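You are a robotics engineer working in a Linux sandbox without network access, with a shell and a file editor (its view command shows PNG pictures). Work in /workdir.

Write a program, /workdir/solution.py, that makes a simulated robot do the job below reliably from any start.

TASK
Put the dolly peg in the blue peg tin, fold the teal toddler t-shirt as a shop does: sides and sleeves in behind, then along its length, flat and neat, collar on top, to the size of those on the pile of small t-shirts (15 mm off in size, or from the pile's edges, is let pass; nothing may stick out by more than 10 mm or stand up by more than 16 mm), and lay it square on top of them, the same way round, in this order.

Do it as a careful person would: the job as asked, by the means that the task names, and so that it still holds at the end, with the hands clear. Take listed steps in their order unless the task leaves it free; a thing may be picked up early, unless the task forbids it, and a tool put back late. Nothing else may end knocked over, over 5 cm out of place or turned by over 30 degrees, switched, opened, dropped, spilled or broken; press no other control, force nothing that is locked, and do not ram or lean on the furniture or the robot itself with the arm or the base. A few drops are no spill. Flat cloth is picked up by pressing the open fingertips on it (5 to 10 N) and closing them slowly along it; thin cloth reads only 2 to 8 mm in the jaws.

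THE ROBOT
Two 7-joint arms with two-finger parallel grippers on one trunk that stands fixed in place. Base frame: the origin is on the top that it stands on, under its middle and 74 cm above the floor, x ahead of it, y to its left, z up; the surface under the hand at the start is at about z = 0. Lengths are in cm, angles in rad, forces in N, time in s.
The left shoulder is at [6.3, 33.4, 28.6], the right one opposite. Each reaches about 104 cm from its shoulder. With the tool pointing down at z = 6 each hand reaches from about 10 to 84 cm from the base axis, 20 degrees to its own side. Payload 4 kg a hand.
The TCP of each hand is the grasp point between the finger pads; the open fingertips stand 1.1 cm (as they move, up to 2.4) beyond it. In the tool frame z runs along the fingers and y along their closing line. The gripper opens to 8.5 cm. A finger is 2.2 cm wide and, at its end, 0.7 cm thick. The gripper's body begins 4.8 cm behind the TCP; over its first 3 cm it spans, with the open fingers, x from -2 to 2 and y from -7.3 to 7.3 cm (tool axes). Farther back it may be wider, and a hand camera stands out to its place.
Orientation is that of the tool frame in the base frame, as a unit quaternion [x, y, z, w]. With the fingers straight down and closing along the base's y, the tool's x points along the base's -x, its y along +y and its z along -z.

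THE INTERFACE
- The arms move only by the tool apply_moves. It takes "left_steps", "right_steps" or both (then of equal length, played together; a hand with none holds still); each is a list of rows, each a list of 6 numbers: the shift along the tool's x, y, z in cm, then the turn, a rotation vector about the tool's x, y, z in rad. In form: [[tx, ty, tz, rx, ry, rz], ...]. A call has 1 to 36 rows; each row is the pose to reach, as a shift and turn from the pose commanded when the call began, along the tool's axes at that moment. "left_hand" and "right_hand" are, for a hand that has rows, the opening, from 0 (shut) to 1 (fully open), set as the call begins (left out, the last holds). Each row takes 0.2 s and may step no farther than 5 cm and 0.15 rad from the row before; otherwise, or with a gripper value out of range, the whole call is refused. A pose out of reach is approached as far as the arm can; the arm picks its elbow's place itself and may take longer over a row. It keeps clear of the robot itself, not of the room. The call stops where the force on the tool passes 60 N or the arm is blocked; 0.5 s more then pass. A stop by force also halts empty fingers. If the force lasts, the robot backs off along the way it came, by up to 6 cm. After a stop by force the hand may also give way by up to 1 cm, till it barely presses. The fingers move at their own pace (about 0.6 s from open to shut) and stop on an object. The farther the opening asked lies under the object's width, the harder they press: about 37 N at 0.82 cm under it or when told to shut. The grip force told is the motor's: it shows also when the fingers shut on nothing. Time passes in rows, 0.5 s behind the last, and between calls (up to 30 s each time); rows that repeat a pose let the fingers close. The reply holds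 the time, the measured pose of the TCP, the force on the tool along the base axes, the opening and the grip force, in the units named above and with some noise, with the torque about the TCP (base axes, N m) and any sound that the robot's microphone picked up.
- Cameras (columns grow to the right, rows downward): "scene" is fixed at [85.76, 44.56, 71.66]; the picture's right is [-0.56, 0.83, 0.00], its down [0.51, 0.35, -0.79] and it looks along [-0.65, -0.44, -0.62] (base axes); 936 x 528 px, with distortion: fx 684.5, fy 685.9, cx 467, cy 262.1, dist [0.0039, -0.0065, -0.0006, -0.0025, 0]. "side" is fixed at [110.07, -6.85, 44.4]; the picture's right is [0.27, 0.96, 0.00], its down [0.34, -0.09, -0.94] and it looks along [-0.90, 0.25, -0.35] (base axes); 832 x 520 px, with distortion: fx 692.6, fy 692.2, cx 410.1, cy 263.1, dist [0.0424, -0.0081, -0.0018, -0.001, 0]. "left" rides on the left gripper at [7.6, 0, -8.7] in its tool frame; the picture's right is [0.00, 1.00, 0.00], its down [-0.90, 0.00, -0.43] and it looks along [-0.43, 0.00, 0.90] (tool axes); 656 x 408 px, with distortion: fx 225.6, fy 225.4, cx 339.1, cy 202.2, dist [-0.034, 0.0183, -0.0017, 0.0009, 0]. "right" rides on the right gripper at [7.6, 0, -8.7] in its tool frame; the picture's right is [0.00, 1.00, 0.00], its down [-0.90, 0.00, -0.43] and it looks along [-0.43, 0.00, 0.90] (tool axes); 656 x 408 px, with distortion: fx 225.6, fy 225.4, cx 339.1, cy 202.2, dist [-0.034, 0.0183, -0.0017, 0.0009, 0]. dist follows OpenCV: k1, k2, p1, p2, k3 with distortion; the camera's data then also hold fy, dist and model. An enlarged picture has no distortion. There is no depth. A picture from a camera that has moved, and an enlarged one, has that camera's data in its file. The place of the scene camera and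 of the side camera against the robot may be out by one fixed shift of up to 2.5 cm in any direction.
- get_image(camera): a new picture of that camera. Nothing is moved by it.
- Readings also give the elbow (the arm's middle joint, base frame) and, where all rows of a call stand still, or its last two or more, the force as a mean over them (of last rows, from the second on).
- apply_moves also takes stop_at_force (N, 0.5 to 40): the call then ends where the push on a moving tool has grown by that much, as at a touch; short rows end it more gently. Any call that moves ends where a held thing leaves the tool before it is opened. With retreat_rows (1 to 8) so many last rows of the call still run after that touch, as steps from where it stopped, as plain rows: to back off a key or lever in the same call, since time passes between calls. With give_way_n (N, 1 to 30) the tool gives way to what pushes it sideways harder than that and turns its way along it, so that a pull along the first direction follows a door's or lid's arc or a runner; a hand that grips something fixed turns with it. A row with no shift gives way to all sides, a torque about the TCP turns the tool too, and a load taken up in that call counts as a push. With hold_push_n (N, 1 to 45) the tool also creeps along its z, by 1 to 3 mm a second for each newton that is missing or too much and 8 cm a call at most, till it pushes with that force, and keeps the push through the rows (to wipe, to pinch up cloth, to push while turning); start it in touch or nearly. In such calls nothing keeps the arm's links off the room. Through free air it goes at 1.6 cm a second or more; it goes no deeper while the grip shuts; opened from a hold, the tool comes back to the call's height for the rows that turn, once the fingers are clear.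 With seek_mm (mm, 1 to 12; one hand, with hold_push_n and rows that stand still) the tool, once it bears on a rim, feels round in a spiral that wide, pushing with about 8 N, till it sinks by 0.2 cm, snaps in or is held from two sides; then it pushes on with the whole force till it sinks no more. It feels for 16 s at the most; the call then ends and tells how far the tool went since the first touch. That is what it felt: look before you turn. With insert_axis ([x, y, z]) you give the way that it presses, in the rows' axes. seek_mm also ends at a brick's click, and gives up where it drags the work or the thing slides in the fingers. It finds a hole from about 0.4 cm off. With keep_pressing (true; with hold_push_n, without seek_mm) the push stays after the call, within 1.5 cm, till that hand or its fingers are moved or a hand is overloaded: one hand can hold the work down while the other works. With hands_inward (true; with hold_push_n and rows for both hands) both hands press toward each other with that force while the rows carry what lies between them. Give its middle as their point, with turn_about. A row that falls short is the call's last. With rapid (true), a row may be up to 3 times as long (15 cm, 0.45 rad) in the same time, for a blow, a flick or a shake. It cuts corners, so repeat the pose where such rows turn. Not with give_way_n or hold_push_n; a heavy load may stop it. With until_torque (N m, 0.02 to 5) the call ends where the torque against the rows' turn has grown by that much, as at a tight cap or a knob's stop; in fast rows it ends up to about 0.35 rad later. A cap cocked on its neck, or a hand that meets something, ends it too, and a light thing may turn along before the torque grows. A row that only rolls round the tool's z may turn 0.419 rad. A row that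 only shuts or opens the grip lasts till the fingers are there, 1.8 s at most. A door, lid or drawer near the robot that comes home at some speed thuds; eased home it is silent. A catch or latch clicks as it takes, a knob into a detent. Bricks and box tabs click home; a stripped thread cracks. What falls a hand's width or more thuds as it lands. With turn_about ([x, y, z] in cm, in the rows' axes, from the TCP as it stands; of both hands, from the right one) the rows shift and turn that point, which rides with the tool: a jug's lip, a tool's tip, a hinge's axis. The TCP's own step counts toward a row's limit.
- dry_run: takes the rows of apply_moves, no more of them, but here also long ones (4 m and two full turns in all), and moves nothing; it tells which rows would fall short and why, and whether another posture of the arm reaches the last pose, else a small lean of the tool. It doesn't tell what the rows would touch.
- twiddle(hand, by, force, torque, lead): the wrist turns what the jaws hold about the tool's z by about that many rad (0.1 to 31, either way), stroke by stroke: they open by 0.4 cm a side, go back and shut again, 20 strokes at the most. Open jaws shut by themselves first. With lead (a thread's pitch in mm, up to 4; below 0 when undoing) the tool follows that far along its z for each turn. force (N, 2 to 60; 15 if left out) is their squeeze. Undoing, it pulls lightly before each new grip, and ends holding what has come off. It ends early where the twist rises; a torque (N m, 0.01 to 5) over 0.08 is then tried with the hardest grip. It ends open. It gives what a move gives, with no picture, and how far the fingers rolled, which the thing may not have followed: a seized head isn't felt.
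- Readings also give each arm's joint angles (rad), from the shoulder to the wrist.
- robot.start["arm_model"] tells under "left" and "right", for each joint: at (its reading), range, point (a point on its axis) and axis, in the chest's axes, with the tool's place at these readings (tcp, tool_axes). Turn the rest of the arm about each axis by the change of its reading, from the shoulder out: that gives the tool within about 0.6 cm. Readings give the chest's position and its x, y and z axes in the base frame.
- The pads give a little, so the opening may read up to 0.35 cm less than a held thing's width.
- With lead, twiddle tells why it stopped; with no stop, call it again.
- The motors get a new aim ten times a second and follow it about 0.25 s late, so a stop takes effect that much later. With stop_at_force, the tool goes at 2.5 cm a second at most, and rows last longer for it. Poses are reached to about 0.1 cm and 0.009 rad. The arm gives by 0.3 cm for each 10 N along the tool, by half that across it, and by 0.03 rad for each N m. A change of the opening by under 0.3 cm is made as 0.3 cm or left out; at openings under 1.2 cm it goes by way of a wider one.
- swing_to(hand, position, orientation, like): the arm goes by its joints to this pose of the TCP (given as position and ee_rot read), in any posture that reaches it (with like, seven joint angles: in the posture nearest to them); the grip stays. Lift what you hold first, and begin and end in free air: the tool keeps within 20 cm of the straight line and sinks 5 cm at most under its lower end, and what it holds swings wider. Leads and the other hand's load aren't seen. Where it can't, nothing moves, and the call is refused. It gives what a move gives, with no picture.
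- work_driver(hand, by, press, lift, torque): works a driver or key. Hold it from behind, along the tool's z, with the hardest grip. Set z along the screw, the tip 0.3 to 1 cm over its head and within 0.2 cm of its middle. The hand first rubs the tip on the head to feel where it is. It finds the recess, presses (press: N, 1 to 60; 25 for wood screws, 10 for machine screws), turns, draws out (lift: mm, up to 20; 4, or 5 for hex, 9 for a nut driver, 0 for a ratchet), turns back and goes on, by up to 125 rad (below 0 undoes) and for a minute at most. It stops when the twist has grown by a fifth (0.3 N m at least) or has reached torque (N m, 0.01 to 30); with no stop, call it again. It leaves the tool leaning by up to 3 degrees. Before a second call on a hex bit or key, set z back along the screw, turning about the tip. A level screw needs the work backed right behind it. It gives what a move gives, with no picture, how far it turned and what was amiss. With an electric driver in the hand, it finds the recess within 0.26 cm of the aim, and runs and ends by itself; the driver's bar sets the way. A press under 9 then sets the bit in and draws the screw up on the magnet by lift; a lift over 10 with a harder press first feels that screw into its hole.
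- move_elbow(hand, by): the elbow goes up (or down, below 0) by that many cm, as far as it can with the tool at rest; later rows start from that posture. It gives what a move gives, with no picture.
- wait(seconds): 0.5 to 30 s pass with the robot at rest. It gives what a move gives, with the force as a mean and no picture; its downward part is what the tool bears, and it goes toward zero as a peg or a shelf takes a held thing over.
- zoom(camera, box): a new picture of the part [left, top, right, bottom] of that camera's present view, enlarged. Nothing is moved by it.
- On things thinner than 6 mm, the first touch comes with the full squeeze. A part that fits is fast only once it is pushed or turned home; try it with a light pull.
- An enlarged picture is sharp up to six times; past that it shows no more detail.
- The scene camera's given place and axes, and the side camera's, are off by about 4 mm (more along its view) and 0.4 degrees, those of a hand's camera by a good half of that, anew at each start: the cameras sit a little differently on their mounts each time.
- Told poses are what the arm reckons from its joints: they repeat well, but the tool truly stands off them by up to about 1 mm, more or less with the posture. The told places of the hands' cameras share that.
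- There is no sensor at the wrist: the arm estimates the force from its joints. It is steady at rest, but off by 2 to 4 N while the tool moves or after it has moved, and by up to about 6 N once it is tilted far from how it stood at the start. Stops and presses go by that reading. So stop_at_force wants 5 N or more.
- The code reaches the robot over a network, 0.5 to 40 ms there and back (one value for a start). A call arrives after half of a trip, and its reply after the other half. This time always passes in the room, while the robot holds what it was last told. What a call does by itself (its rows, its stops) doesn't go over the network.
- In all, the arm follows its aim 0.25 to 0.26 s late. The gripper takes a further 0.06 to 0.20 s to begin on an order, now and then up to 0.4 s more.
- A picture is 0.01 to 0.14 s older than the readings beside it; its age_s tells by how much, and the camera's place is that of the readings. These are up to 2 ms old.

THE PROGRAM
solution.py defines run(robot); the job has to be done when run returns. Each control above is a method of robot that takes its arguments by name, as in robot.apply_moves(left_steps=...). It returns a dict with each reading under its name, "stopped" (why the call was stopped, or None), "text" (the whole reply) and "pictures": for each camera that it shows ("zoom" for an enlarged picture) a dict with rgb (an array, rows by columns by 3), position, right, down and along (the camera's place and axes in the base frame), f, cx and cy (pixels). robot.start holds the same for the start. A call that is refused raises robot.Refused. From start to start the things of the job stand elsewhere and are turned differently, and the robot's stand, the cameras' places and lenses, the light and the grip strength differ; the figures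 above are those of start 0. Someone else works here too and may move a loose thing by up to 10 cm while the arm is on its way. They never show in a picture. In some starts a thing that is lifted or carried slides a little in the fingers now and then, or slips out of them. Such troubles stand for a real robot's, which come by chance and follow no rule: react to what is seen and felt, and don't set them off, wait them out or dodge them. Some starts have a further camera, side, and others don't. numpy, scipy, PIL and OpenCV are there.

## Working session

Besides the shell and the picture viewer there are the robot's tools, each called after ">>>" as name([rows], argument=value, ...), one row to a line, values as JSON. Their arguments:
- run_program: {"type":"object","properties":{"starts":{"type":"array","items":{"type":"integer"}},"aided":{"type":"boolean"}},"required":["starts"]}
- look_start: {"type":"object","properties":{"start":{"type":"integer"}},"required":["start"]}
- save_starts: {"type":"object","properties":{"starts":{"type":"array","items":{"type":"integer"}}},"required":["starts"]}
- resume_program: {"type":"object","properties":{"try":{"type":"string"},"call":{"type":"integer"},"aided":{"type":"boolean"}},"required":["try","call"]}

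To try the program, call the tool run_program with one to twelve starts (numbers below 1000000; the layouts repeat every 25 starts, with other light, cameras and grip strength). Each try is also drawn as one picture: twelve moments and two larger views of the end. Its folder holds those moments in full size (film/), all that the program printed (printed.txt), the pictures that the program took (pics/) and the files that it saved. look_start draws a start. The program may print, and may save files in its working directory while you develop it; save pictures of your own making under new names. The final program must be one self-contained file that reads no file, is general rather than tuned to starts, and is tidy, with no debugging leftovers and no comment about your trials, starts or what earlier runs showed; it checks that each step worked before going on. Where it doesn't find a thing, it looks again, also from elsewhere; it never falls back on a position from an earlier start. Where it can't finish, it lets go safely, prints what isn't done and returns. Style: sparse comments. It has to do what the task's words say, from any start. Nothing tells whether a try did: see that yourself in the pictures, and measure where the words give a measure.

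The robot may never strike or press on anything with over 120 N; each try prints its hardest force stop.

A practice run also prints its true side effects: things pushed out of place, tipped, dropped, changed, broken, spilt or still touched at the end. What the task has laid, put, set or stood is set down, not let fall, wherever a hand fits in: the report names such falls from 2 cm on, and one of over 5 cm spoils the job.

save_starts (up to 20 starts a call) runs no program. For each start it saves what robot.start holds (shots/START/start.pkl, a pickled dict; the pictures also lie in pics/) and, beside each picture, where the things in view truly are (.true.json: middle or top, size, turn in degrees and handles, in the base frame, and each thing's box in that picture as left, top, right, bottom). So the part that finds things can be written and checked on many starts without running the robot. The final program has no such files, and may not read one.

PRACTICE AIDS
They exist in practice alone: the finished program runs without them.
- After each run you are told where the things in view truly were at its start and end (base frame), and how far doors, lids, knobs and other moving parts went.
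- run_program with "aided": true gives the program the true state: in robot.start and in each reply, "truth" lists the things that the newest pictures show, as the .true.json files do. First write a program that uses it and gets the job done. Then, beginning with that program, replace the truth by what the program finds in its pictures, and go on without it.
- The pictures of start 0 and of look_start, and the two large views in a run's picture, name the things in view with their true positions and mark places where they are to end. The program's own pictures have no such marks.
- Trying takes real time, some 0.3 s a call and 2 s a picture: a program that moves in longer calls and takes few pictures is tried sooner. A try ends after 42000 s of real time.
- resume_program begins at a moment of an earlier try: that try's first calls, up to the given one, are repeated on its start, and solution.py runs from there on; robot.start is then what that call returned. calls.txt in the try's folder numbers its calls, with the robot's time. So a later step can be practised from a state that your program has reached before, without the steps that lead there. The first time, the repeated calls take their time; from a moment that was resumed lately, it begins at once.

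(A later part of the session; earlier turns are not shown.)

>>> run_program(starts=[450,451,452,453,454,455,456,457,460,461,467,470], aided=true)

```text
start 450: the program ran to its end; ended at 449 s after 193 calls; force stops 0; side effects: none; picture: runs/030_start450/film.png
truly, at the start (base frame, cm): dolly peg middle [49.2, -2.4, 0.8], turned -30.0 degrees; peg tin top [42.7, 11.6, 0.4], turned 165.0 degrees; teal toddler t-shirt middle [10.7, 15.0, 2.3], its own corners (two of the hem, then the upper outer ends) [[6.9, 6.7, 0.2], [15.8, 8.7, 1.5], [21.1, 14.0, 1.1], [0.6, 18.4, 0.1]], the middle of its top edge [20.0, 21.4, 1.5], 24% lying open; folded red t-shirt middle [27.5, -19.0, 3.0], turned -65.0 degrees; folded cream t-shirt middle [28.1, -19.6, 1.0], turned -68.0 degrees; blue peg tin middle [42.7, 11.6, 1.8], turned 165.0 degrees
truly, at the end (base frame, cm): dolly peg middle [42.8, 11.2, 1.2], turned -16.0 degrees; peg tin top [42.7, 11.6, 0.4], turned 165.0 degrees; teal toddler t-shirt middle [28.7, 7.1, 0.7], its own corners (two of the hem, then the upper outer ends) [[31.9, 31.6, 1.3], [18.0, 7.3, 1.1], [42.1, -13.7, 1.0], [10.0, 15.4, 0.5]], the middle of its top edge [22.6, -5.3, 1.1], 58% lying open
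truly, parts that move: brown carton right wall turns from 90 (shut) to 0 (open) degrees: 2 at the start, 2 to 2 on the way, 2 at the end; brown carton right bottom flap turns from 90 (shut) to 0 (open) degrees: -0 at the start, -0 to -0 on the way, -0 at the end; brown carton right top flap turns from 90 (shut) to 0 (open) degrees: -0 at the start, -0 to -0 on the way, -0 at the end; brown carton back wall turns from 90 (shut) to 0 (open) degrees: 178 at the start, 178 to 178 on the way, 178 at the end; brown carton back bottom flap turns from 90 (shut) to 0 (open) degrees: 0 at the start, 0 to 0 on the way, 0 at the end; brown carton back top flap turns from 90 (shut) to 0 (open) degrees: 0 at the start, 0 to 0 on the way, 0 at the end
Not finished (dev limit): the t-shirt is not neatly folded on the pile.

start 451: the program ran to its end; ended at 559 s after 247 calls; force stops 0; side effects: none; picture: runs/030_start451/film.png
truly, at the start (base frame, cm): dolly peg middle [50.2, 8.6, 0.8], turned 22.0 degrees; peg tin top [46.1, 21.7, 0.4], turned 7.0 degrees; teal toddler t-shirt middle [22.0, -3.6, 2.3], its own corners (two of the hem, then the upper outer ends) [[22.3, -12.7, 0.2], [29.4, -6.9, 1.5], [31.7, 0.3, 1.1], [11.4, -5.1, 0.1]], the middle of its top edge [27.3, 6.4, 1.5], 24% lying open; folded red t-shirt middle [48.3, -9.9, 3.0], turned -21.0 degrees; folded cream t-shirt middle [49.2, -9.9, 1.0], turned -24.0 degrees; blue peg tin middle [46.1, 21.7, 1.8], turned 7.0 degrees
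truly, at the end (base frame, cm): dolly peg middle [43.1, 22.4, 1.2], turned 5.0 degrees; peg tin top [45.8, 22.5, 0.4], turned 6.0 degrees; teal toddler t-shirt middle [30.8, 3.6, 0.7], its own corners (two of the hem, then the upper outer ends) [[22.2, 9.8, 1.7], [17.8, -17.4, 0.8], [12.1, 10.5, 0.9], [53.4, 12.3, 1.6]], the middle of its top edge [34.6, 17.6, 0.7], 61% lying open; blue peg tin middle [45.8, 22.5, 1.8], turned 6.0 degrees
Not finished (dev limit): the t-shirt is not neatly folded on the pile.

start 452: the program ran to its end; ended at 852 s after 541 calls; force stops 0; side effects: duck tee is still touched; picture: runs/030_start452/film.png
truly, at the start (base frame, cm): dolly peg middle [44.8, -16.9, 0.8], turned -115.0 degrees; peg tin top [59.0, -24.9, 0.4], turned -72.0 degrees; teal toddler t-shirt middle [37.8, -0.4, 2.3], its own corners (two of the hem, then the upper outer ends) [[28.7, -0.1, 0.2], [34.0, -7.5, 1.5], [41.0, -10.3, 1.1], [36.9, 10.3, 0.1]], the middle of its top edge [47.4, -6.3, 1.5], 24% lying open; blue peg tin middle [59.0, -24.9, 1.8], turned -72.0 degrees; folded red t-shirt middle [21.6, -17.6, 3.0], turned -91.0 degrees; folded cream t-shirt middle [22.2, -18.3, 1.0], turned -93.0 degrees
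truly, at the end (base frame, cm): dolly peg middle [59.0, -24.7, 1.2], turned -72.0 degrees; peg tin top [59.0, -24.9, 0.4], turned -72.0 degrees; teal toddler t-shirt middle [24.9, 15.8, 0.4], its own corners (two of the hem, then the upper outer ends) [[2.7, 6.6, 0.2], [10.4, 31.0, 0.5], [34.6, 31.3, 1.8], [29.0, -7.9, 0.8]], the middle of its top edge [42.2, 12.0, 0.2], 95% lying open; green tape gun middle [37.9, 44.2, 2.9], turned 5.0 degrees; blue peg tin middle [59.0, -24.9, 1.8], turned -72.0 degrees; folded red t-shirt middle [21.6, -17.4, 3.0], turned -91.0 degrees; folded cream t-shirt middle [22.2, -18.3, 1.0], turned -93.0 degrees; brown carton right bottom flap middle [26.0, 63.0, 0.4], turned to -0.0 degrees (shut 90.0, open 0.0)
truly, parts that move: brown carton right top flap turns from 90 (shut) to 0 (open) degrees: -0 at the start, -0 to -0 on the way, -0 at the end; brown carton back top flap turns from 90 (shut) to 0 (open) degrees: 0 at the start, 0 to 0 on the way, 0 at the end; brown carton right wall turns from 90 (shut) to 0 (open) degrees: 2 at the start, 2 to 2 on the way, 2 at the end; brown carton back wall turns from 90 (shut) to 0 (open) degrees: 178 at the start, 178 to 178 on the way, 178 at the end; brown carton right bottom flap turns from 90 (shut) to 0 (open) degrees: -0 at the start, -0 to -0 on the way, -0 at the end; brown carton back bottom flap turns from 90 (shut) to 0 (open) degrees: 0 at the start, 0 to 0 on the way, 0 at the end; brown carton front top flap turns from 90 (shut) to 0 (open) degrees: 0 at the start, 0 to 0 on the way, 0 at the end; brown carton left top flap turns from 90 (shut) to 0 (open) degrees: 0 at the start, 0 to 0 on the way, 0 at the end
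Not finished (tested): the t-shirt is not neatly folded on the pile.

start 453: the program ran to its end; ended at 499 s after 213 calls; force stops 0; side effects: none; picture: runs/030_start453/film.png
truly, at the start (base frame, cm): dolly peg middle [49.0, -4.2, 0.8], turned -53.0 degrees; peg tin top [48.9, 13.4, 0.4], turned -58.0 degrees; teal toddler t-shirt middle [18.5, 3.2, 2.3], its own corners (two of the hem, then the upper outer ends) [[13.3, -4.3, 0.2], [22.4, -3.8, 1.5], [28.5, 0.5, 1.1], [9.0, 8.3, 0.1]], the middle of its top edge [28.7, 8.0, 1.5], 24% lying open; blue peg tin middle [48.9, 13.4, 1.8], turned -58.0 degrees; folded red t-shirt middle [30.3, -14.7, 3.0], turned -68.0 degrees; folded cream t-shirt middle [30.9, -15.4, 1.0], turned -70.0 degrees
truly, at the end (base frame, cm): dolly peg middle [49.0, 13.4, 1.2], turned -57.0 degrees; peg tin top [48.9, 13.4, 0.4], turned -58.0 degrees; teal toddler t-shirt middle [23.6, 16.8, 0.5], its own corners (two of the hem, then the upper outer ends) [[43.1, 28.6, 1.3], [43.2, 3.6, 0.2], [14.1, -5.2, 0.2], [17.1, 34.7, 0.5]], the middle of its top edge [6.5, 17.0, 0.2], 92% lying open
truly, parts that move: brown carton right wall turns from 90 (shut) to 0 (open) degrees: 2 at the start, 2 to 2 on the way, 2 at the end; brown carton right bottom flap turns from 90 (shut) to 0 (open) degrees: -0 at the start, -0 to -0 on the way, -0 at the end; brown carton right top flap turns from 90 (shut) to 0 (open) degrees: -0 at the start, -0 to -0 on the way, -0 at the end; brown carton back wall turns from 90 (shut) to 0 (open) degrees: 178 at the start, 178 to 178 on the way, 178 at the end; brown carton back bottom flap turns from 90 (shut) to 0 (open) degrees: 0 at the start, 0 to 0 on the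 way, 0 at the end; brown carton back top flap turns from 90 (shut) to 0 (open) degrees: 0 at the start, 0 to 0 on the way, 0 at the end
Not finished (dev limit): the t-shirt is not neatly folded on the pile.

start 454: the program ran to its end; ended at 420 s after 230 calls; force stops 0; side effects: none; picture: runs/030_start454/film.png
truly, at the start (base frame, cm): dolly peg middle [41.3, 8.3, 0.8], turned -19.0 degrees; peg tin top [51.6, 25.3, 0.4], turned -21.0 degrees; teal toddler t-shirt middle [20.9, 2.7, 2.3], its own corners (two of the hem, then the upper outer ends) [[22.0, -6.3, 0.2], [28.5, 0.1, 1.5], [30.2, 7.4, 1.1], [10.4, 0.1, 0.1]], the middle of its top edge [25.2, 13.1, 1.5], 24% lying open; folded red t-shirt middle [42.5, -12.1, 3.0], turned 12.0 degrees; folded cream t-shirt middle [42.7, -11.4, 1.0], turned 10.0 degrees; blue peg tin middle [51.6, 25.3, 1.8], turned -21.0 degrees
truly, at the end (base frame, cm): dolly peg middle [52.2, 25.2, 1.2], turned -21.0 degrees; peg tin top [51.6, 25.3, 0.4], turned -21.0 degrees; teal toddler t-shirt middle [41.0, -14.9, 5.1], its own corners (two of the hem, then the upper outer ends) [[34.7, -6.9, 4.3], [44.2, -7.5, 4.6], [39.8, -10.0, 5.0], [43.3, -13.9, 5.2]], the middle of its top edge [36.6, -5.1, 4.3], 29% lying open; blue peg tin middle [51.6, 25.3, 1.8], turned -21.0 degrees
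The peg is in the tin and the t-shirt lies folded on the pile.

start 455: the program ran to its end; ended at 506 s after 235 calls; force stops 0; side effects: none; picture: runs/030_start455/film.png
truly, at the start (base frame, cm): dolly peg middle [35.5, -10.1, 0.8], turned -48.0 degrees; peg tin top [45.9, -4.5, 0.4], turned -40.0 degrees; teal toddler t-shirt middle [15.4, 9.6, 2.3], its own corners (two of the hem, then the upper outer ends) [[13.8, 0.8, 0.2], [22.0, 4.9, 1.5], [25.7, 11.3, 1.1], [4.7, 10.3, 0.1]], the middle of its top edge [22.7, 18.2, 1.5], 24% lying open; blue peg tin middle [45.9, -4.5, 1.8], turned -40.0 degrees; folded red t-shirt middle [16.7, -12.8, 3.0], turned -59.0 degrees; folded cream t-shirt middle [17.4, -13.2, 1.0], turned -62.0 degrees
truly, at the end (base frame, cm): dolly peg middle [45.9, -3.9, 1.2], turned -40.0 degrees; peg tin top [45.9, -4.5, 0.4], turned -40.0 degrees; teal toddler t-shirt middle [29.6, 9.7, 1.4], its own corners (two of the hem, then the upper outer ends) [[50.8, 7.8, 0.2], [34.0, 8.3, 1.4], [12.2, 6.7, 0.3], [23.5, 8.2, 1.3]], the middle of its top edge [19.5, 18.4, 0.4], 46% lying open
Not finished (dev limit): the t-shirt is not neatly folded on the pile.

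start 456: the program ran to its end; ended at 413 s after 225 calls; force stops 0; side effects: none; picture: runs/030_start456/film.png
truly, at the start (base frame, cm): dolly peg middle [52.2, 8.7, 0.8], turned -14.0 degrees; peg tin top [44.7, 23.6, 0.4], turned -44.0 degrees; teal toddler t-shirt middle [16.1, 5.3, 2.3], its own corners (two of the hem, then the upper outer ends) [[20.9, -2.5, 0.2], [24.1, 6.1, 1.5], [22.5, 13.4, 1.1], [7.7, -1.4, 0.1]], the middle of its top edge [15.7, 16.5, 1.5], 24% lying open; folded red t-shirt middle [46.3, -13.5, 3.0], turned -15.0 degrees; blue peg tin middle [44.7, 23.6, 1.8], turned -44.0 degrees; folded cream t-shirt middle [47.2, -13.4, 1.0], turned -18.0 degrees
truly, at the end (base frame, cm): dolly peg middle [44.9, 23.7, 1.2], turned -44.0 degrees; peg tin top [44.7, 23.6, 0.4], turned -44.0 degrees; teal toddler t-shirt middle [44.4, -15.5, 5.1], its own corners (two of the hem, then the upper outer ends) [[41.0, -5.8, 4.6], [50.6, -9.3, 4.4], [40.9, -12.3, 5.1], [49.1, -14.1, 6.3]], the middle of its top edge [48.0, -5.2, 4.2], 29% lying open; blue peg tin middle [44.7, 23.6, 1.8], turned -44.0 degrees
truly, parts that move: brown carton right top flap turns from 90 (shut) to 0 (open) degrees: -0 at the start, -0 to -0 on the way, -0 at the end
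The peg is in the tin and the t-shirt lies folded on the pile.

start 457: the program ran to its end; ended at 482 s after 214 calls; force stops 0; side effects: none; picture: runs/030_start457/film.png
truly, at the start (base frame, cm): dolly peg middle [42.3, -6.6, 0.8], turned -35.0 degrees; peg tin top [43.5, 9.6, 0.4], turned -52.0 degrees; teal toddler t-shirt middle [12.9, 9.8, 2.3], its own corners (two of the hem, then the upper outer ends) [[8.6, 1.8, 0.2], [17.6, 3.3, 1.5], [23.2, 8.3, 1.1], [2.9, 13.7, 0.1]], the middle of its top edge [22.4, 15.7, 1.5], 24% lying open; blue peg tin middle [43.5, 9.6, 1.8], turned -52.0 degrees; folded red t-shirt middle [20.6, -16.9, 3.0], turned -54.0 degrees; folded cream t-shirt middle [21.4, -17.2, 1.0], turned -57.0 degrees
truly, at the end (base frame, cm): dolly peg middle [43.3, 9.6, 1.2], turned -51.0 degrees; peg tin top [43.5, 9.6, 0.4], turned -52.0 degrees; teal toddler t-shirt middle [17.0, 16.3, 0.3], its own corners (two of the hem, then the upper outer ends) [[20.7, 40.9, 0.7], [39.8, 20.7, 1.2], [26.0, -6.5, 0.8], [-4.3, 22.2, 1.8]], the middle of its top edge [4.7, 3.8, 0.2], 98% lying open
truly, parts that move: brown carton right top flap turns from 90 (shut) to 0 (open) degrees: -0 at the start, -0 to -0 on the way, -0 at the end; brown carton right wall turns from 90 (shut) to 0 (open) degrees: 2 at the start, 2 to 2 on the way, 2 at the end; brown carton right bottom flap turns from 90 (shut) to 0 (open) degrees: -0 at the start, -0 to -0 on the way, -0 at the end; brown carton back top flap turns from 90 (shut) to 0 (open) degrees: 0 at the start, 0 to 0 on the way, 0 at the end; brown carton back wall turns from 90 (shut) to 0 (open) degrees: 178 at the start, 178 to 178 on the way, 178 at the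 end
Not finished (dev limit): the t-shirt is not neatly folded on the pile.

start 460: the program ran to its end; ended at 493 s after 237 calls; force stops 0; side effects: none; picture: runs/030_start460/film.png
truly, at the start (base frame, cm): dolly peg middle [37.4, -3.6, 0.8], turned 154.0 degrees; peg tin top [49.4, 3.7, 0.4], turned -47.0 degrees; teal toddler t-shirt middle [14.1, 9.4, 2.3], its own corners (two of the hem, then the upper outer ends) [[10.0, 1.3, 0.2], [19.0, 3.0, 1.5], [24.5, 8.2, 1.1], [4.0, 13.1, 0.1]], the middle of its top edge [23.5, 15.6, 1.5], 24% lying open; blue peg tin middle [49.4, 3.7, 1.8], turned -47.0 degrees; folded red t-shirt middle [21.5, -18.0, 3.0], turned -29.0 degrees; folded cream t-shirt middle [22.0, -17.6, 1.0], turned -31.0 degrees
truly, at the end (base frame, cm): dolly peg middle [48.5, 5.0, 1.2], turned 133.0 degrees; peg tin top [49.4, 3.7, 0.4], turned -47.0 degrees; teal toddler t-shirt middle [25.2, -4.7, 1.1], its own corners (two of the hem, then the upper outer ends) [[45.9, -11.7, 1.0], [33.5, 4.2, 0.5], [8.4, -6.6, 0.1], [27.0, 11.7, 0.4]], the middle of its top edge [10.5, -5.1, 1.0], 45% lying open
truly, parts that move: brown carton right top flap turns from 90 (shut) to 0 (open) degrees: -0 at the start, -0 to -0 on the way, -0 at the end; brown carton right wall turns from 90 (shut) to 0 (open) degrees: 2 at the start, 2 to 2 on the way, 2 at the end; brown carton back top flap turns from 90 (shut) to 0 (open) degrees: 0 at the start, 0 to 0 on the way, 0 at the end; brown carton right bottom flap turns from 90 (shut) to 0 (open) degrees: -0 at the start, -0 to -0 on the way, -0 at the end; brown carton back wall turns from 90 (shut) to 0 (open) degrees: 178 at the start, 178 to 178 on the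 way, 178 at the end
Not finished (dev limit): the t-shirt is not neatly folded on the pile.

start 461: the program ran to its end; ended at 530 s after 288 calls; force stops 0; side effects: none; picture: runs/030_start461/film.png
truly, at the start (base frame, cm): dolly peg middle [38.3, -21.7, 0.8], turned -42.0 degrees; peg tin top [48.2, -18.5, 0.4], turned -22.0 degrees; teal toddler t-shirt middle [9.9, -16.0, 2.3], its own corners (two of the hem, then the upper outer ends) [[3.0, -22.0, 0.2], [12.0, -23.8, 1.5], [19.0, -21.1, 1.1], [2.0, -8.8, 0.1]], the middle of its top edge [20.9, -13.9, 1.5], 24% lying open; folded red t-shirt middle [22.6, -43.9, 3.0], turned -22.0 degrees; folded cream t-shirt middle [23.0, -43.4, 1.0], turned -25.0 degrees; blue peg tin middle [48.2, -18.5, 1.8], turned -22.0 degrees
truly, at the end (base frame, cm): dolly peg middle [49.8, -18.7, 1.2], turned -22.0 degrees; peg tin top [48.2, -18.5, 0.4], turned -22.0 degrees; teal toddler t-shirt middle [28.9, -0.1, 0.6], its own corners (two of the hem, then the upper outer ends) [[7.0, -6.1, 1.4], [29.0, -22.5, 1.3], [53.2, -5.6, 0.1], [17.2, 19.7, 0.1]], the middle of its top edge [29.8, 0.2, 0.2], 74% lying open; folded red t-shirt middle [22.6, -43.9, 3.0], turned -22.0 degrees; folded cream t-shirt middle [23.0, -43.4, 1.0], turned -25.0 degrees; blue peg tin middle [48.2, -18.5, 1.8], turned -22.0 degrees
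truly, parts that move: brown carton right top flap turns from 90 (shut) to 0 (open) degrees: -0 at the start, -0 to -0 on the way, -0 at the end; brown carton right wall turns from 90 (shut) to 0 (open) degrees: 2 at the start, 2 to 2 on the way, 2 at the end; brown carton back top flap turns from 90 (shut) to 0 (open) degrees: 0 at the start, 0 to 0 on the way, 0 at the end
Not finished (dev limit): the t-shirt is not neatly folded on the pile.

start 467: the program ran to its end; ended at 535 s after 239 calls; force stops 0; side effects: none; picture: runs/030_start467/film.png
truly, at the start (base frame, cm): dolly peg middle [40.7, -11.6, 0.8], turned -38.0 degrees; peg tin top [40.7, 2.8, 0.4], turned 115.0 degrees; teal toddler t-shirt middle [15.0, 8.9, 2.3], its own corners (two of the hem, then the upper outer ends) [[11.1, 0.7, 0.2], [20.1, 2.6, 1.5], [25.4, 7.9, 1.1], [4.9, 12.4, 0.1]], the middle of its top edge [24.3, 15.3, 1.5], 24% lying open; blue peg tin middle [40.7, 2.8, 1.8], turned 115.0 degrees; folded red t-shirt middle [19.4, -14.5, 3.0], turned -59.0 degrees; folded cream t-shirt middle [20.1, -15.0, 1.0], turned -61.0 degrees
truly, at the end (base frame, cm): dolly peg middle [41.4, 2.1, 1.2], turned -65.0 degrees; peg tin top [40.7, 2.8, 0.4], turned 115.0 degrees; teal toddler t-shirt middle [22.2, 13.0, 0.5], its own corners (two of the hem, then the upper outer ends) [[23.4, 37.8, 0.9], [43.5, 19.0, 0.2], [34.3, -8.0, 0.7], [-1.6, 18.6, 0.6]], the middle of its top edge [12.5, -0.7, 0.2], 95% lying open
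truly, parts that move: brown carton right top flap turns from 90 (shut) to 0 (open) degrees: -0 at the start, -0 to -0 on the way, -0 at the end; brown carton right wall turns from 90 (shut) to 0 (open) degrees: 2 at the start, 2 to 2 on the way, 2 at the end; brown carton right bottom flap turns from 90 (shut) to 0 (open) degrees: -0 at the start, -0 to -0 on the way, -0 at the end
Not finished (dev limit): the t-shirt is not neatly folded on the pile.

start 470: the program ran to its end; ended at 529 s after 274 calls; force stops 0; side effects: none; picture: runs/030_start470/film.png
truly, at the start (base frame, cm): dolly peg middle [48.1, 3.8, 0.8], turned 28.0 degrees; peg tin top [42.1, 18.6, 0.4], turned 180.0 degrees; teal toddler t-shirt middle [21.3, 2.5, 2.3], its own corners (two of the hem, then the upper outer ends) [[22.8, -6.5, 0.2], [29.0, 0.2, 1.5], [30.4, 7.6, 1.1], [11.0, -0.4, 0.1]], the middle of its top edge [25.3, 13.1, 1.5], 24% lying open; folded red t-shirt middle [41.7, -13.4, 3.0], turned 2.0 degrees; folded cream t-shirt middle [42.3, -12.7, 1.0], turned 0.0 degrees; blue peg tin middle [42.1, 18.6, 1.8], turned 180.0 degrees
truly, at the end (base frame, cm): dolly peg middle [42.8, 18.5, 1.2], turned 0.0 degrees; peg tin top [42.1, 18.6, 0.4], turned 180.0 degrees; teal toddler t-shirt middle [31.4, -10.7, 1.5], its own corners (two of the hem, then the upper outer ends) [[25.0, -30.0, 0.6], [18.6, -2.2, 0.2], [47.4, 8.1, 0.6], [25.4, -29.7, 1.7]], the middle of its top edge [28.9, -6.4, 0.6], 39% lying open; blue peg tin middle [42.1, 18.6, 1.8], turned 180.0 degrees
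truly, parts that move: brown carton right top flap turns from 90 (shut) to 0 (open) degrees: -0 at the start, -0 to -0 on the way, -0 at the end; brown carton right wall turns from 90 (shut) to 0 (open) degrees: 2 at the start, 2 to 2 on the way, 2 at the end
Not finished (dev limit): the t-shirt is not neatly folded on the pile.
```

```bash
cd /workdir && ls && wc -l src/*.py && cat dev/seq.sh && sh dev/seq.sh 030
```

```text
cache
dev
old
old1
old2
pics
q.txt
runs
shots
solution.py
src
start0
v
  258 src/a_core.py
  263 src/b_see.py
  152 src/c_shirt.py
  220 src/d_plan.py
   48 src/e10.py
   27 src/e8.py
   86 src/e9.py
  171 src/e_work.py
   96 src/f_peg.py
  297 src/g_fold.py
   14 src/h_run.py
   28 src/z_dbg.py
 1660 total
cd /workdir; for d in $(ls -d runs/$1_start* | sort -t t -k3 -n); do echo -n "${d##*start}: "; grep -E "^MOVE|NO ROUTE|pinch False|carry False|^end|Error" $d/log.txt | sed -E 's/.*pinch False.*/(p!)/; s/.*carry False.*/(c!)/; s/MOVE //; s/ +NO ROUTE.*/NR/' | tr '\n' ' '; tail -1 $d/printed.txt | cut -c1-60; done
450: kite hung cuffs open cuffs open NR kite hung NR kite kite hung end 2761 Not finished (dev limit): the t-shirt is not neatly folded o
451: kite hung cuffs open NR kite hung cuffs open NR kite hung cuffs open NR kite hung end 2936 Not finished (dev limit): the t-shirt is not neatly folded o
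452: kite hung cuffs open open end 3678 Not finished (tested): the t-shirt is not neatly folded on t
453: kite hung cuffs kite hung cuffs open open cuffs open open end 2923 Not finished (dev limit): the t-shirt is not neatly folded o
454: kite hung cuffs open side strip packet stacked end 2547 The peg is in the tin and the t-shirt lies folded on the pil
455: NR kite hung kite kite hung open side strip (p!) strip NR open kite end 2813 Not finished (dev limit): the t-shirt is not neatly folded o
456: kite hung cuffs open side strip packet stacked end 2514 The peg is in the tin and the t-shirt lies folded on the pil
457: kite hung cuffs kite hung cuffs open NR kite hung cuffs open open end 2939 Not finished (dev limit): the t-shirt is not neatly folded o
460: kite hung cuffs open side strip (p!) strip NR kite hung kite hung end 2883 Not finished (dev limit): the t-shirt is not neatly folded o
461: kite NR kite kite cuffs open side strip packet stacked kite kite hung end 3096 Not finished (dev limit): the t-shirt is not neatly folded o
467: kite hung cuffs open open cuffs open NR kite hung cuffs open open end 3145 Not finished (dev limit): the t-shirt is not neatly folded o
470: kite hung cuffs open side strip packet stacked NR kite kite hung end 3073 Not finished (dev limit): the t-shirt is not neatly folded o
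```

```bash
cd /workdir && cat src/g_fold.py
```

```text
Move = namedtuple("Move", "poses hands cost stage frame")
CORNERS, OUTS = np.array([HEM, CUFF]), np.array([HEM_OUT, CUFF_OUT])
SIDE_RIMS, SIDE_IN = np.array([(14.45, -16.7), (21.45, 8.5)]), unit(left_of(CUFF - HEM))
KITE = np.array([(2, 1), (9, -22), (9, -36), (3, -46), (-3, -46), (-9, -36), (-9, -22), (-2, 1)])
BOTH, LENGTH = np.array([-1, 1]), np.ptp(PATTERN[:, 1])
TIP_INSET, EDGE_INSET, GRIP_X = 1.4, 0.6, 6.8
PACKET_INSET, PACKET_JAWS = 1.8, 5.0
# How far the cloth comes to lie beyond the fingers, and how much the packet grows on its way.
FIRST_LEAD, SIDE_LEAD, HEM_LEAD, PACKET_LEAD, GROWTH = 2.5, 2.0, 3.6, 4.8, np.array([0.9, 1.0])
SLACK, THICKNESS = 1.3, 3.0


def hold_tips(tips):
    return Hold(np.array([tip.point - TIP_INSET * tip.out for tip in tips]), np.array([heading(tip.out) for tip in tips]))


def hold_rim(points, inward, inset=EDGE_INSET):
    """The hold with the jaws across the cloth's rim."""
    return Hold(points + inset * inward, heading(left_of(inward)))


def hold_corners(cloth, tips):
    """The hold at the ends of the rim that runs between two corners."""
    a, b = (tip.point for tip in tips)
    inward = unit(left_of(b - a))
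    inward *= np.sign(dot(inward, cloth.middle - a))
    return hold_rim(np.array([cloth.rim(p + 1.8 * unit(q - p), inward) for p, q in ((a, b), (b, a))]), inward)


def hold_side(frames, side):
    return hold_rim(frames.place(SIDE_RIMS * (side, 1)), frames.way([SIDE_IN * (side, 1)]))


def side_crease(side, offset):
    return Crease(math.pi * (side < 0), offset)


def both_ways(frames, half, y):
    """The ends of a level hold in the frames, in either order."""
    return np.array([frames.place([(-k * half, y), (k * half, y)]) for k in BOTH])


class ShirtWork:
    """Spreads, folds and stacks the shirt, with a look at it before each move."""

    def __init__(self, worker, shots):
        self.worker, self.room, self.planner = worker, worker.room, worker.planner
        self.catalogue = Catalogue()
        seen = [mask for mask in (find_shirt(worker.view(shot, TABLE, 1.0)) for shot in shots) if mask is not None]
        self.place = TABLE.middle(max(seen, key=np.sum)) if seen else STATIONS[2]
        self.pile = worker.locate("pile", find_pile)[0]
        self.size = self.pile.size + 0.5
        self.width, self.length = self.size - GROWTH
        self.stage, self.angle = "heap", 0.0

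    def run(self):
        for _ in range(90):
            cloth = self.see()
            block = cloth.block(self.angle)
            if self.stage == "stacked" and self.fits(block, self.size) and self.is_square(block):
                if self.press_flat() and self.is_square(self.see().block(self.angle)):
                    return
                self.stage = "heap"
            elif self.stage in ("packet", "stacked") and self.fits(block, self.size - GROWTH / 2):
                self.stack(cloth, block)
            elif self.stage in ("strip", "packet") and self.fits(block, (self.width, LENGTH)):
                self.fold_length(cloth, block)
            else:
                self.open_or_fold(cloth)
        raise Trouble("the t-shirt would not lie neatly folded on the pile")

    def see(self):
        places = [self.place] + list(STATIONS)
        for tries in range(7):
            if not places:
                break
            over = places.pop(0)
            shot = self.worker.look(over)
            self.room.follow(self.worker.view(shot, TABLE, 3.2))
            z = {"heap": 1.0, "packet": 1.2, "stacked": Room.LOW + 1.0}.get(self.stage, 0.5)
            mask = find_shirt(self.worker.view(shot, TABLE, z))
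            if mask is None:
                continue
            centre, radius = cv2.minEnclosingCircle(TABLE.outline(mask).astype(np.float32))
            self.place = np.array(centre)
            if norm(self.place - over) + radius > 29 and tries < 4:
                places.insert(0, self.place)
                continue
            view = self.worker.closeup(shot, self.place, radius + 3, z, self.stage not in ("strip", "packet", "stacked"))
            if (mask := find_shirt(view)) is not None:
                return Cloth(view, mask)
        raise Trouble("the t-shirt is not found")

    def fits(self, block, size):
        return max(np.abs(block.size - size).max(), block.ragged) < SLACK

    def is_square(self, block):
        corners = self.pile.frame.local(block.frame.place(rectangle(block.size)))
        return np.abs(corners - rectangle(self.size)).max() < SLACK

    def strain(self, keys):
        return self.planner.strain(self.room.stood_on(keys))

    def outlook(self, keys):
        """The cost of a later move."""
        return self.strain(keys) + self.room.footing(keys[1][..., :2])

    def moves(self, stage, keys, frames, middle, costs=0.0):
        """The safe moves through the keys; frames and middle tell where each would leave the shirt."""
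        places, angles = frames.place([middle]).reshape(-1, 2), np.ravel(frames.angle)
        return [Move(r.poses, r.hands, r.cost, stage, Frame(places[r.index % len(angles)], angles[r.index % len(angles)]))
                for r in self.planner.routes(self.room.stood_on(leaving(keys)), costs)]

    def lays(self, stage, hold, outlines, keys, later, middle):
        """The moves that lay the shirt where there is room for it; keys and later costs are functions of its frames."""
        if self.strain(pinching(hold)) > 30:
            log('        out of reach', stage, fm(hold.points), fm(self.strain(pinching(hold))))  # DEV
            return []
        frames, costs = self.planner.placements(outlines, lambda f: np.atleast_2d(self.strain(keys(f))).min(0) + later(f))
        self.parts = frames, costs, np.atleast_2d(self.strain(keys(frames))).min(0), later(frames)  # DEV
        return self.moves(stage, keys(frames), frames, middle, costs)

    def make(self, moves, opening=JAWS):
        """Makes the cheapest move that the arms can follow; False if there is none."""
        move, done = self.worker.handle(sorted(moves, key=lambda move: move.cost), opening)
        if done:
            self.stage, (self.place, self.angle) = move.stage, move.frame
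        return move is not None

    def open_or_fold(self, cloth):
        lie = cloth.lie(self.catalogue)
        if lie.misfit < 1.2 and cloth.area > 620:
            if self.stage in ("side", "strip") and self.is_half_folded(cloth, lie) and self.make(self.fold_side(cloth, lie)):
                return
            if self.spread(cloth, lie):
                return
        tips = cloth.tips()
        if self.stage == "kite" and tips:
            ends = [max(tips, key=lambda tip: tip.merit + 0.4 * end * dot(tip.point, along(self.angle))) for end in BOTH]
            span = norm(ends[0].point - ends[1].point)
            if span > 39.5 and self.make(self.hang(hold_tips(ends), span - 2 * TIP_INSET + 0.5, "hung")):
                return
            tips = ends[:1] + tips
        else:
            trail = -along(self.angle) * (0.08 if self.stage in ("hung", "cuffs") else 0)
            tips.sort(key=lambda tip: self.planner.chance.normal(0, 0.25) - tip.merit - dot(tip.point, trail))
        if not any(self.make(self.take_tip(hold_tips([tip]))) for tip in tips):
            raise Trouble("no corner of the t-shirt is in reach")

    def take_tip(self, hold):
        """Hangs the shirt from one corner and lays it out, so that its tail is the corner farthest from that."""
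        return self.lays("kite", hold, [(KITE, 1), (rectangle((6, DRAG)) - (0, 46 + DRAG / 2), 0.3)],
                         lambda f: laying(hold, f.centre, along(f.angle), 46),
                         lambda f: self.outlook(pinching(Hold(f.place([(0, 0), (0, -42)]), f.angle))), (0, -21))

    def hang(self, hold, span, stage):
        """Hangs the shirt from two far corners and lays it out, which leaves one crease between them."""
        def later(frames):
            if stage == "cuffs":
                return self.outlook(pinching(hold_rim(frames.place([(-12.7, -28), (12.7, -28)]), along(frames.angle))))
            cuffs = [Hold(frames.place([(k * half, 0), (-k * 12, -25)]), frames.angle + [math.pi / 2, -k * 0.6]) for k in BOTH]
            return np.mean([self.outlook(pinching(both)) for both in cuffs], 0)

        half = span / 2
        outline = np.array([(half + 1, 1), (half, -6), (15, -12), (14, -28), (-14, -28), (-15, -12), (-half, -6), (-half - 1, 1)])
        return self.lays(stage, hold, [(outline, 1), (rectangle((26, DRAG)) - (0, 28 + DRAG / 2), 0.2)],
                         lambda f: laying(hold, both_ways(f, half, 0), along(f.angle), 29), later, (0, -10))

    def side_tips(self, cloth, lie, side):
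        places = lie.place(CORNERS * (side, 1))
        outs = unit(places - lie.place((CORNERS - 2 * OUTS) * (side, 1)))
        return [cloth.tip(out, place, 4) for out, place in zip(outs, places)]

    def span(self, lie, hold):
        """How far apart the hands may go without straining any layer that they hold."""
        a, b = (lie.under(point) for point in hold.points)
        return norm(a[:, None] - b).min()

    def spread(self, cloth, lie):
        """Hangs the shirt from two free corners that have its crease fall open."""
        tips = {side: self.side_tips(cloth, lie, side) for side in BOTH}
        miss = {side: norm([tip.point for tip in tips[side]] - lie.place(CORNERS * (side, 1))) for side in BOTH}
        cover = {side: np.array([lie.covered(p) for p in CORNERS * (side, 1)]) for side in BOTH}
        creased, fall = lie.crease is not NO_CREASE, along(lie.crease.angle)
        log('        corners miss', fm(list(miss.values())), 'cover', fm(list(cover.values())), 'creased', creased)  # DEV
        free = [side for side in BOTH if cover[side][0] < -1 and miss[side][0] < 3.5]
        holds = {side: hold_corners(cloth, tips[side]) for side in free
                 if cover[side][1] < 1 and (not creased or dot(fall, SIDE_IN * (side, 1)) > 0.6)}
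        leads = {side: -side if cloth.print_area > 12 else side for side in BOTH}
        clean = [side for side in holds if miss[side].max() < 2 and lie.misfit < 0.7]
        if self.make([move for side in clean for move in self.first_fold(holds[side], leads[side])]):
            return True
        if self.make([move for side in holds for move in self.take_side(holds[side], self.span(lie, holds[side]), leads[side])]):
            return True
        if len(free) == 2 and (not creased or fall[1] > -0.3):
            hem = hold_corners(cloth, [tips[side][0] for side in BOTH])
            if self.make(self.take_hem(hem, self.span(lie, hem))):
                return True
        cuffs = hold_tips([tips[side][1] for side in BOTH])
        return (max(cover[side][1] for side in BOTH) < 2 and self.stage != "cuffs"
                and self.make(self.hang(cuffs, self.span(lie, cuffs), "cuffs")))

    def open_lays(self, hold, keys):
        def later(frames):
            sides = np.sort([self.outlook(pinching(hold_side(frames, side))) for side in BOTH], 0)
            return sides[0] + 0.2 * np.minimum(sides[1], 25)

        return self.lays("open", hold, [(np.clip(PATTERN, (-HEM[0], -99), (HEM[0], 99)), 0.7), (PATTERN, 0.3)], keys, later, (0, 0))

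    def take_hem(self, hold, span):
        """Hangs the shirt from its hem and lays it out."""
        return self.open_lays(hold, lambda f: laying(hold, both_ways(f, span / 2, HEM[1] + 1.5), -along(f.angle), 39, LAY_PITCH))

    def take_side(self, hold, span, lead):
        """Hangs the shirt from a hem corner and a cuff, and lays it face down with that side on the lead."""
        held = (SIDE_RIMS[0] + EDGE_INSET * SIDE_IN + np.outer((0, span), unit(CUFF - HEM))) * (lead, 1)
        return self.open_lays(hold, lambda f: laying(hold, f.place(held), -f.way([SIDE_IN * (lead, 1)]), 42, LAY_PITCH))

    def first_fold(self, hold, lead):
        """Lays the shirt face down by one side, and folds that side in without letting go."""
        def keys(frames):
            laid = laying(hold, frames.place(held), -frames.way([SIDE_IN * (lead, 1)]), 42)
            return folding(laid, frames.place(side_crease(lead, self.width / 2 + FIRST_LEAD / 2).mirrored(held)), 1.4)

        def later(frames):
            hem, waist = (frames.place([(-GRIP_X, y), (GRIP_X, y)]) for y in (HEM[1], 0))
            return (self.outlook(self.side_fold(hold_side(frames, -lead), frames, side_crease(-lead, self.width / 2)))
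                    + self.strain(self.length_fold(hem, frames, PATTERN[:, 1].max()))
                    + self.strain(self.onto_pile(waist, frames, True)))

        held, half = (SIDE_RIMS + EDGE_INSET * SIDE_IN) * (lead, 1), self.width / 2
        outlines = [(np.clip(PATTERN, (-half, -99), (half, 99)), 6), (np.minimum(PATTERN, (-half, 99)) * (lead, 1), 0.7),
                    (np.maximum(PATTERN, (half, -99)) * (lead, 1), 0.3), (np.array([(-14, 3), (-23, 4), (-27, 11), (-14, 15)]) * (lead, 1), 0.15)]
        return self.lays("side", hold, outlines, keys, later, (-4 * lead, 0))

    def is_half_folded(self, cloth, lie):
        return (lie.misfit < 0.5 and cloth.print_area < 8 and abs(math.sin(lie.crease.angle)) < 0.08
                and abs(lie.crease.offset - self.width / 2) < 1.6)

    def side_fold(self, hold, frame, crease):
        ends = crease._replace(offset=crease.offset + SIDE_LEAD / 2).mirrored(frame.local(hold.points))
        return folding(pinching(hold), frame.place(ends), 1.4)

    def fold_side(self, cloth, lie):
        hold = hold_corners(cloth, self.side_tips(cloth, lie, -int(np.sign(math.cos(lie.crease.angle)))))
        crease = Crease(lie.crease.angle + math.pi, self.width - lie.crease.offset)
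        return self.moves("strip", self.side_fold(hold, lie.frame, crease), lie.frame, (0, 0))

    def length_fold(self, rims, frame, top):
        hold = hold_rim(rims, along(frame.angle))
        ends = Crease(math.pi / 2, top - self.length - HEM_LEAD / 2).mirrored(frame.local(hold.points))
        return folding(pinching(hold), frame.place(ends), 2.0)

    def foot(self, cloth, block):
        """Two points on the rim at the block's foot."""
        places = block.frame.place([(side * GRIP_X, -block.size[1] / 2) for side in BOTH])
        return np.array([cloth.rim(place, along(block.frame.angle)) for place in places])

    def fold_length(self, cloth, block):
        """Folds the hem up to the shoulders."""
        keys = self.length_fold(self.foot(cloth, block), block.frame, block.size[1] / 2)
        if not self.make(self.moves("packet", keys, block.frame, (0, self.length / 2))):
            self.stage = "heap"

    def onto_pile(self, rims, frame, turn_over):
        ends = self.pile.frame.place([(side * GRIP_X, PACKET_LEAD - self.size[1] / 2) for side in (-BOTH if turn_over else BOTH)])
        return stacking(hold_rim(rims, along(frame.angle), PACKET_INSET), ends, -along(self.pile.frame.angle), 19, Room.LOW)

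    def stack(self, cloth, block):
        """Takes the packet by its fold, so that both halves are held, and lays it collar up on the pile."""
        if self.stage == "packet":
            self.pile = self.worker.locate("pile", find_pile)[0]
        keys = self.onto_pile(self.foot(cloth, block), block.frame, cloth.print_area < 20)
        if not self.make(self.moves("stacked", keys, self.pile.frame, (0, 0)), PACKET_JAWS):
            self.stage = "heap"

    def press_flat(self):
        """Pats the packet wherever it stands up; True once it is low enough."""
        frame, bounds = self.pile.frame, self.pile.size / 2 - (1.5, 3.5)
        for rounds_left in range(3, -1, -1):
            grid, heights = self.worker.heights(frame.centre, 14, Room.LOW + np.arange(-1.5, 7, 0.1))
            places = frame.local(grid.all_places())
            over = np.where((np.abs(places) < self.size / 2 - 0.7).all(-1), np.nan_to_num(heights) - Room.LOW + 0.2, 0)
            over = ndimage.grey_opening(over, footprint=grid.disc(0.4))
            log('        thickness', fm(over.max()), 'median', fm(np.median(over[over > 0])))  # DEV
            keep(f'relief{rounds_left}', (grid.corner, heights, over))  # DEV
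            if over.max() < THICKNESS - 0.4 or not rounds_left:
                break
            spots = []
            while over.max() > THICKNESS - 0.9 and len(spots) < 8:
                spot = places[np.unravel_index(over.argmax(), over.shape)]
                over[(np.abs(places - spot) < (2.0, 3.5)).all(-1)] = 0
                spots.append(np.clip(spot, -bounds, bounds))
            self.worker.pat(frame.place(sorted(spots, key=heading)), along(frame.angle), Room.LOW - 0.2)
        return over.max() < THICKNESS
```

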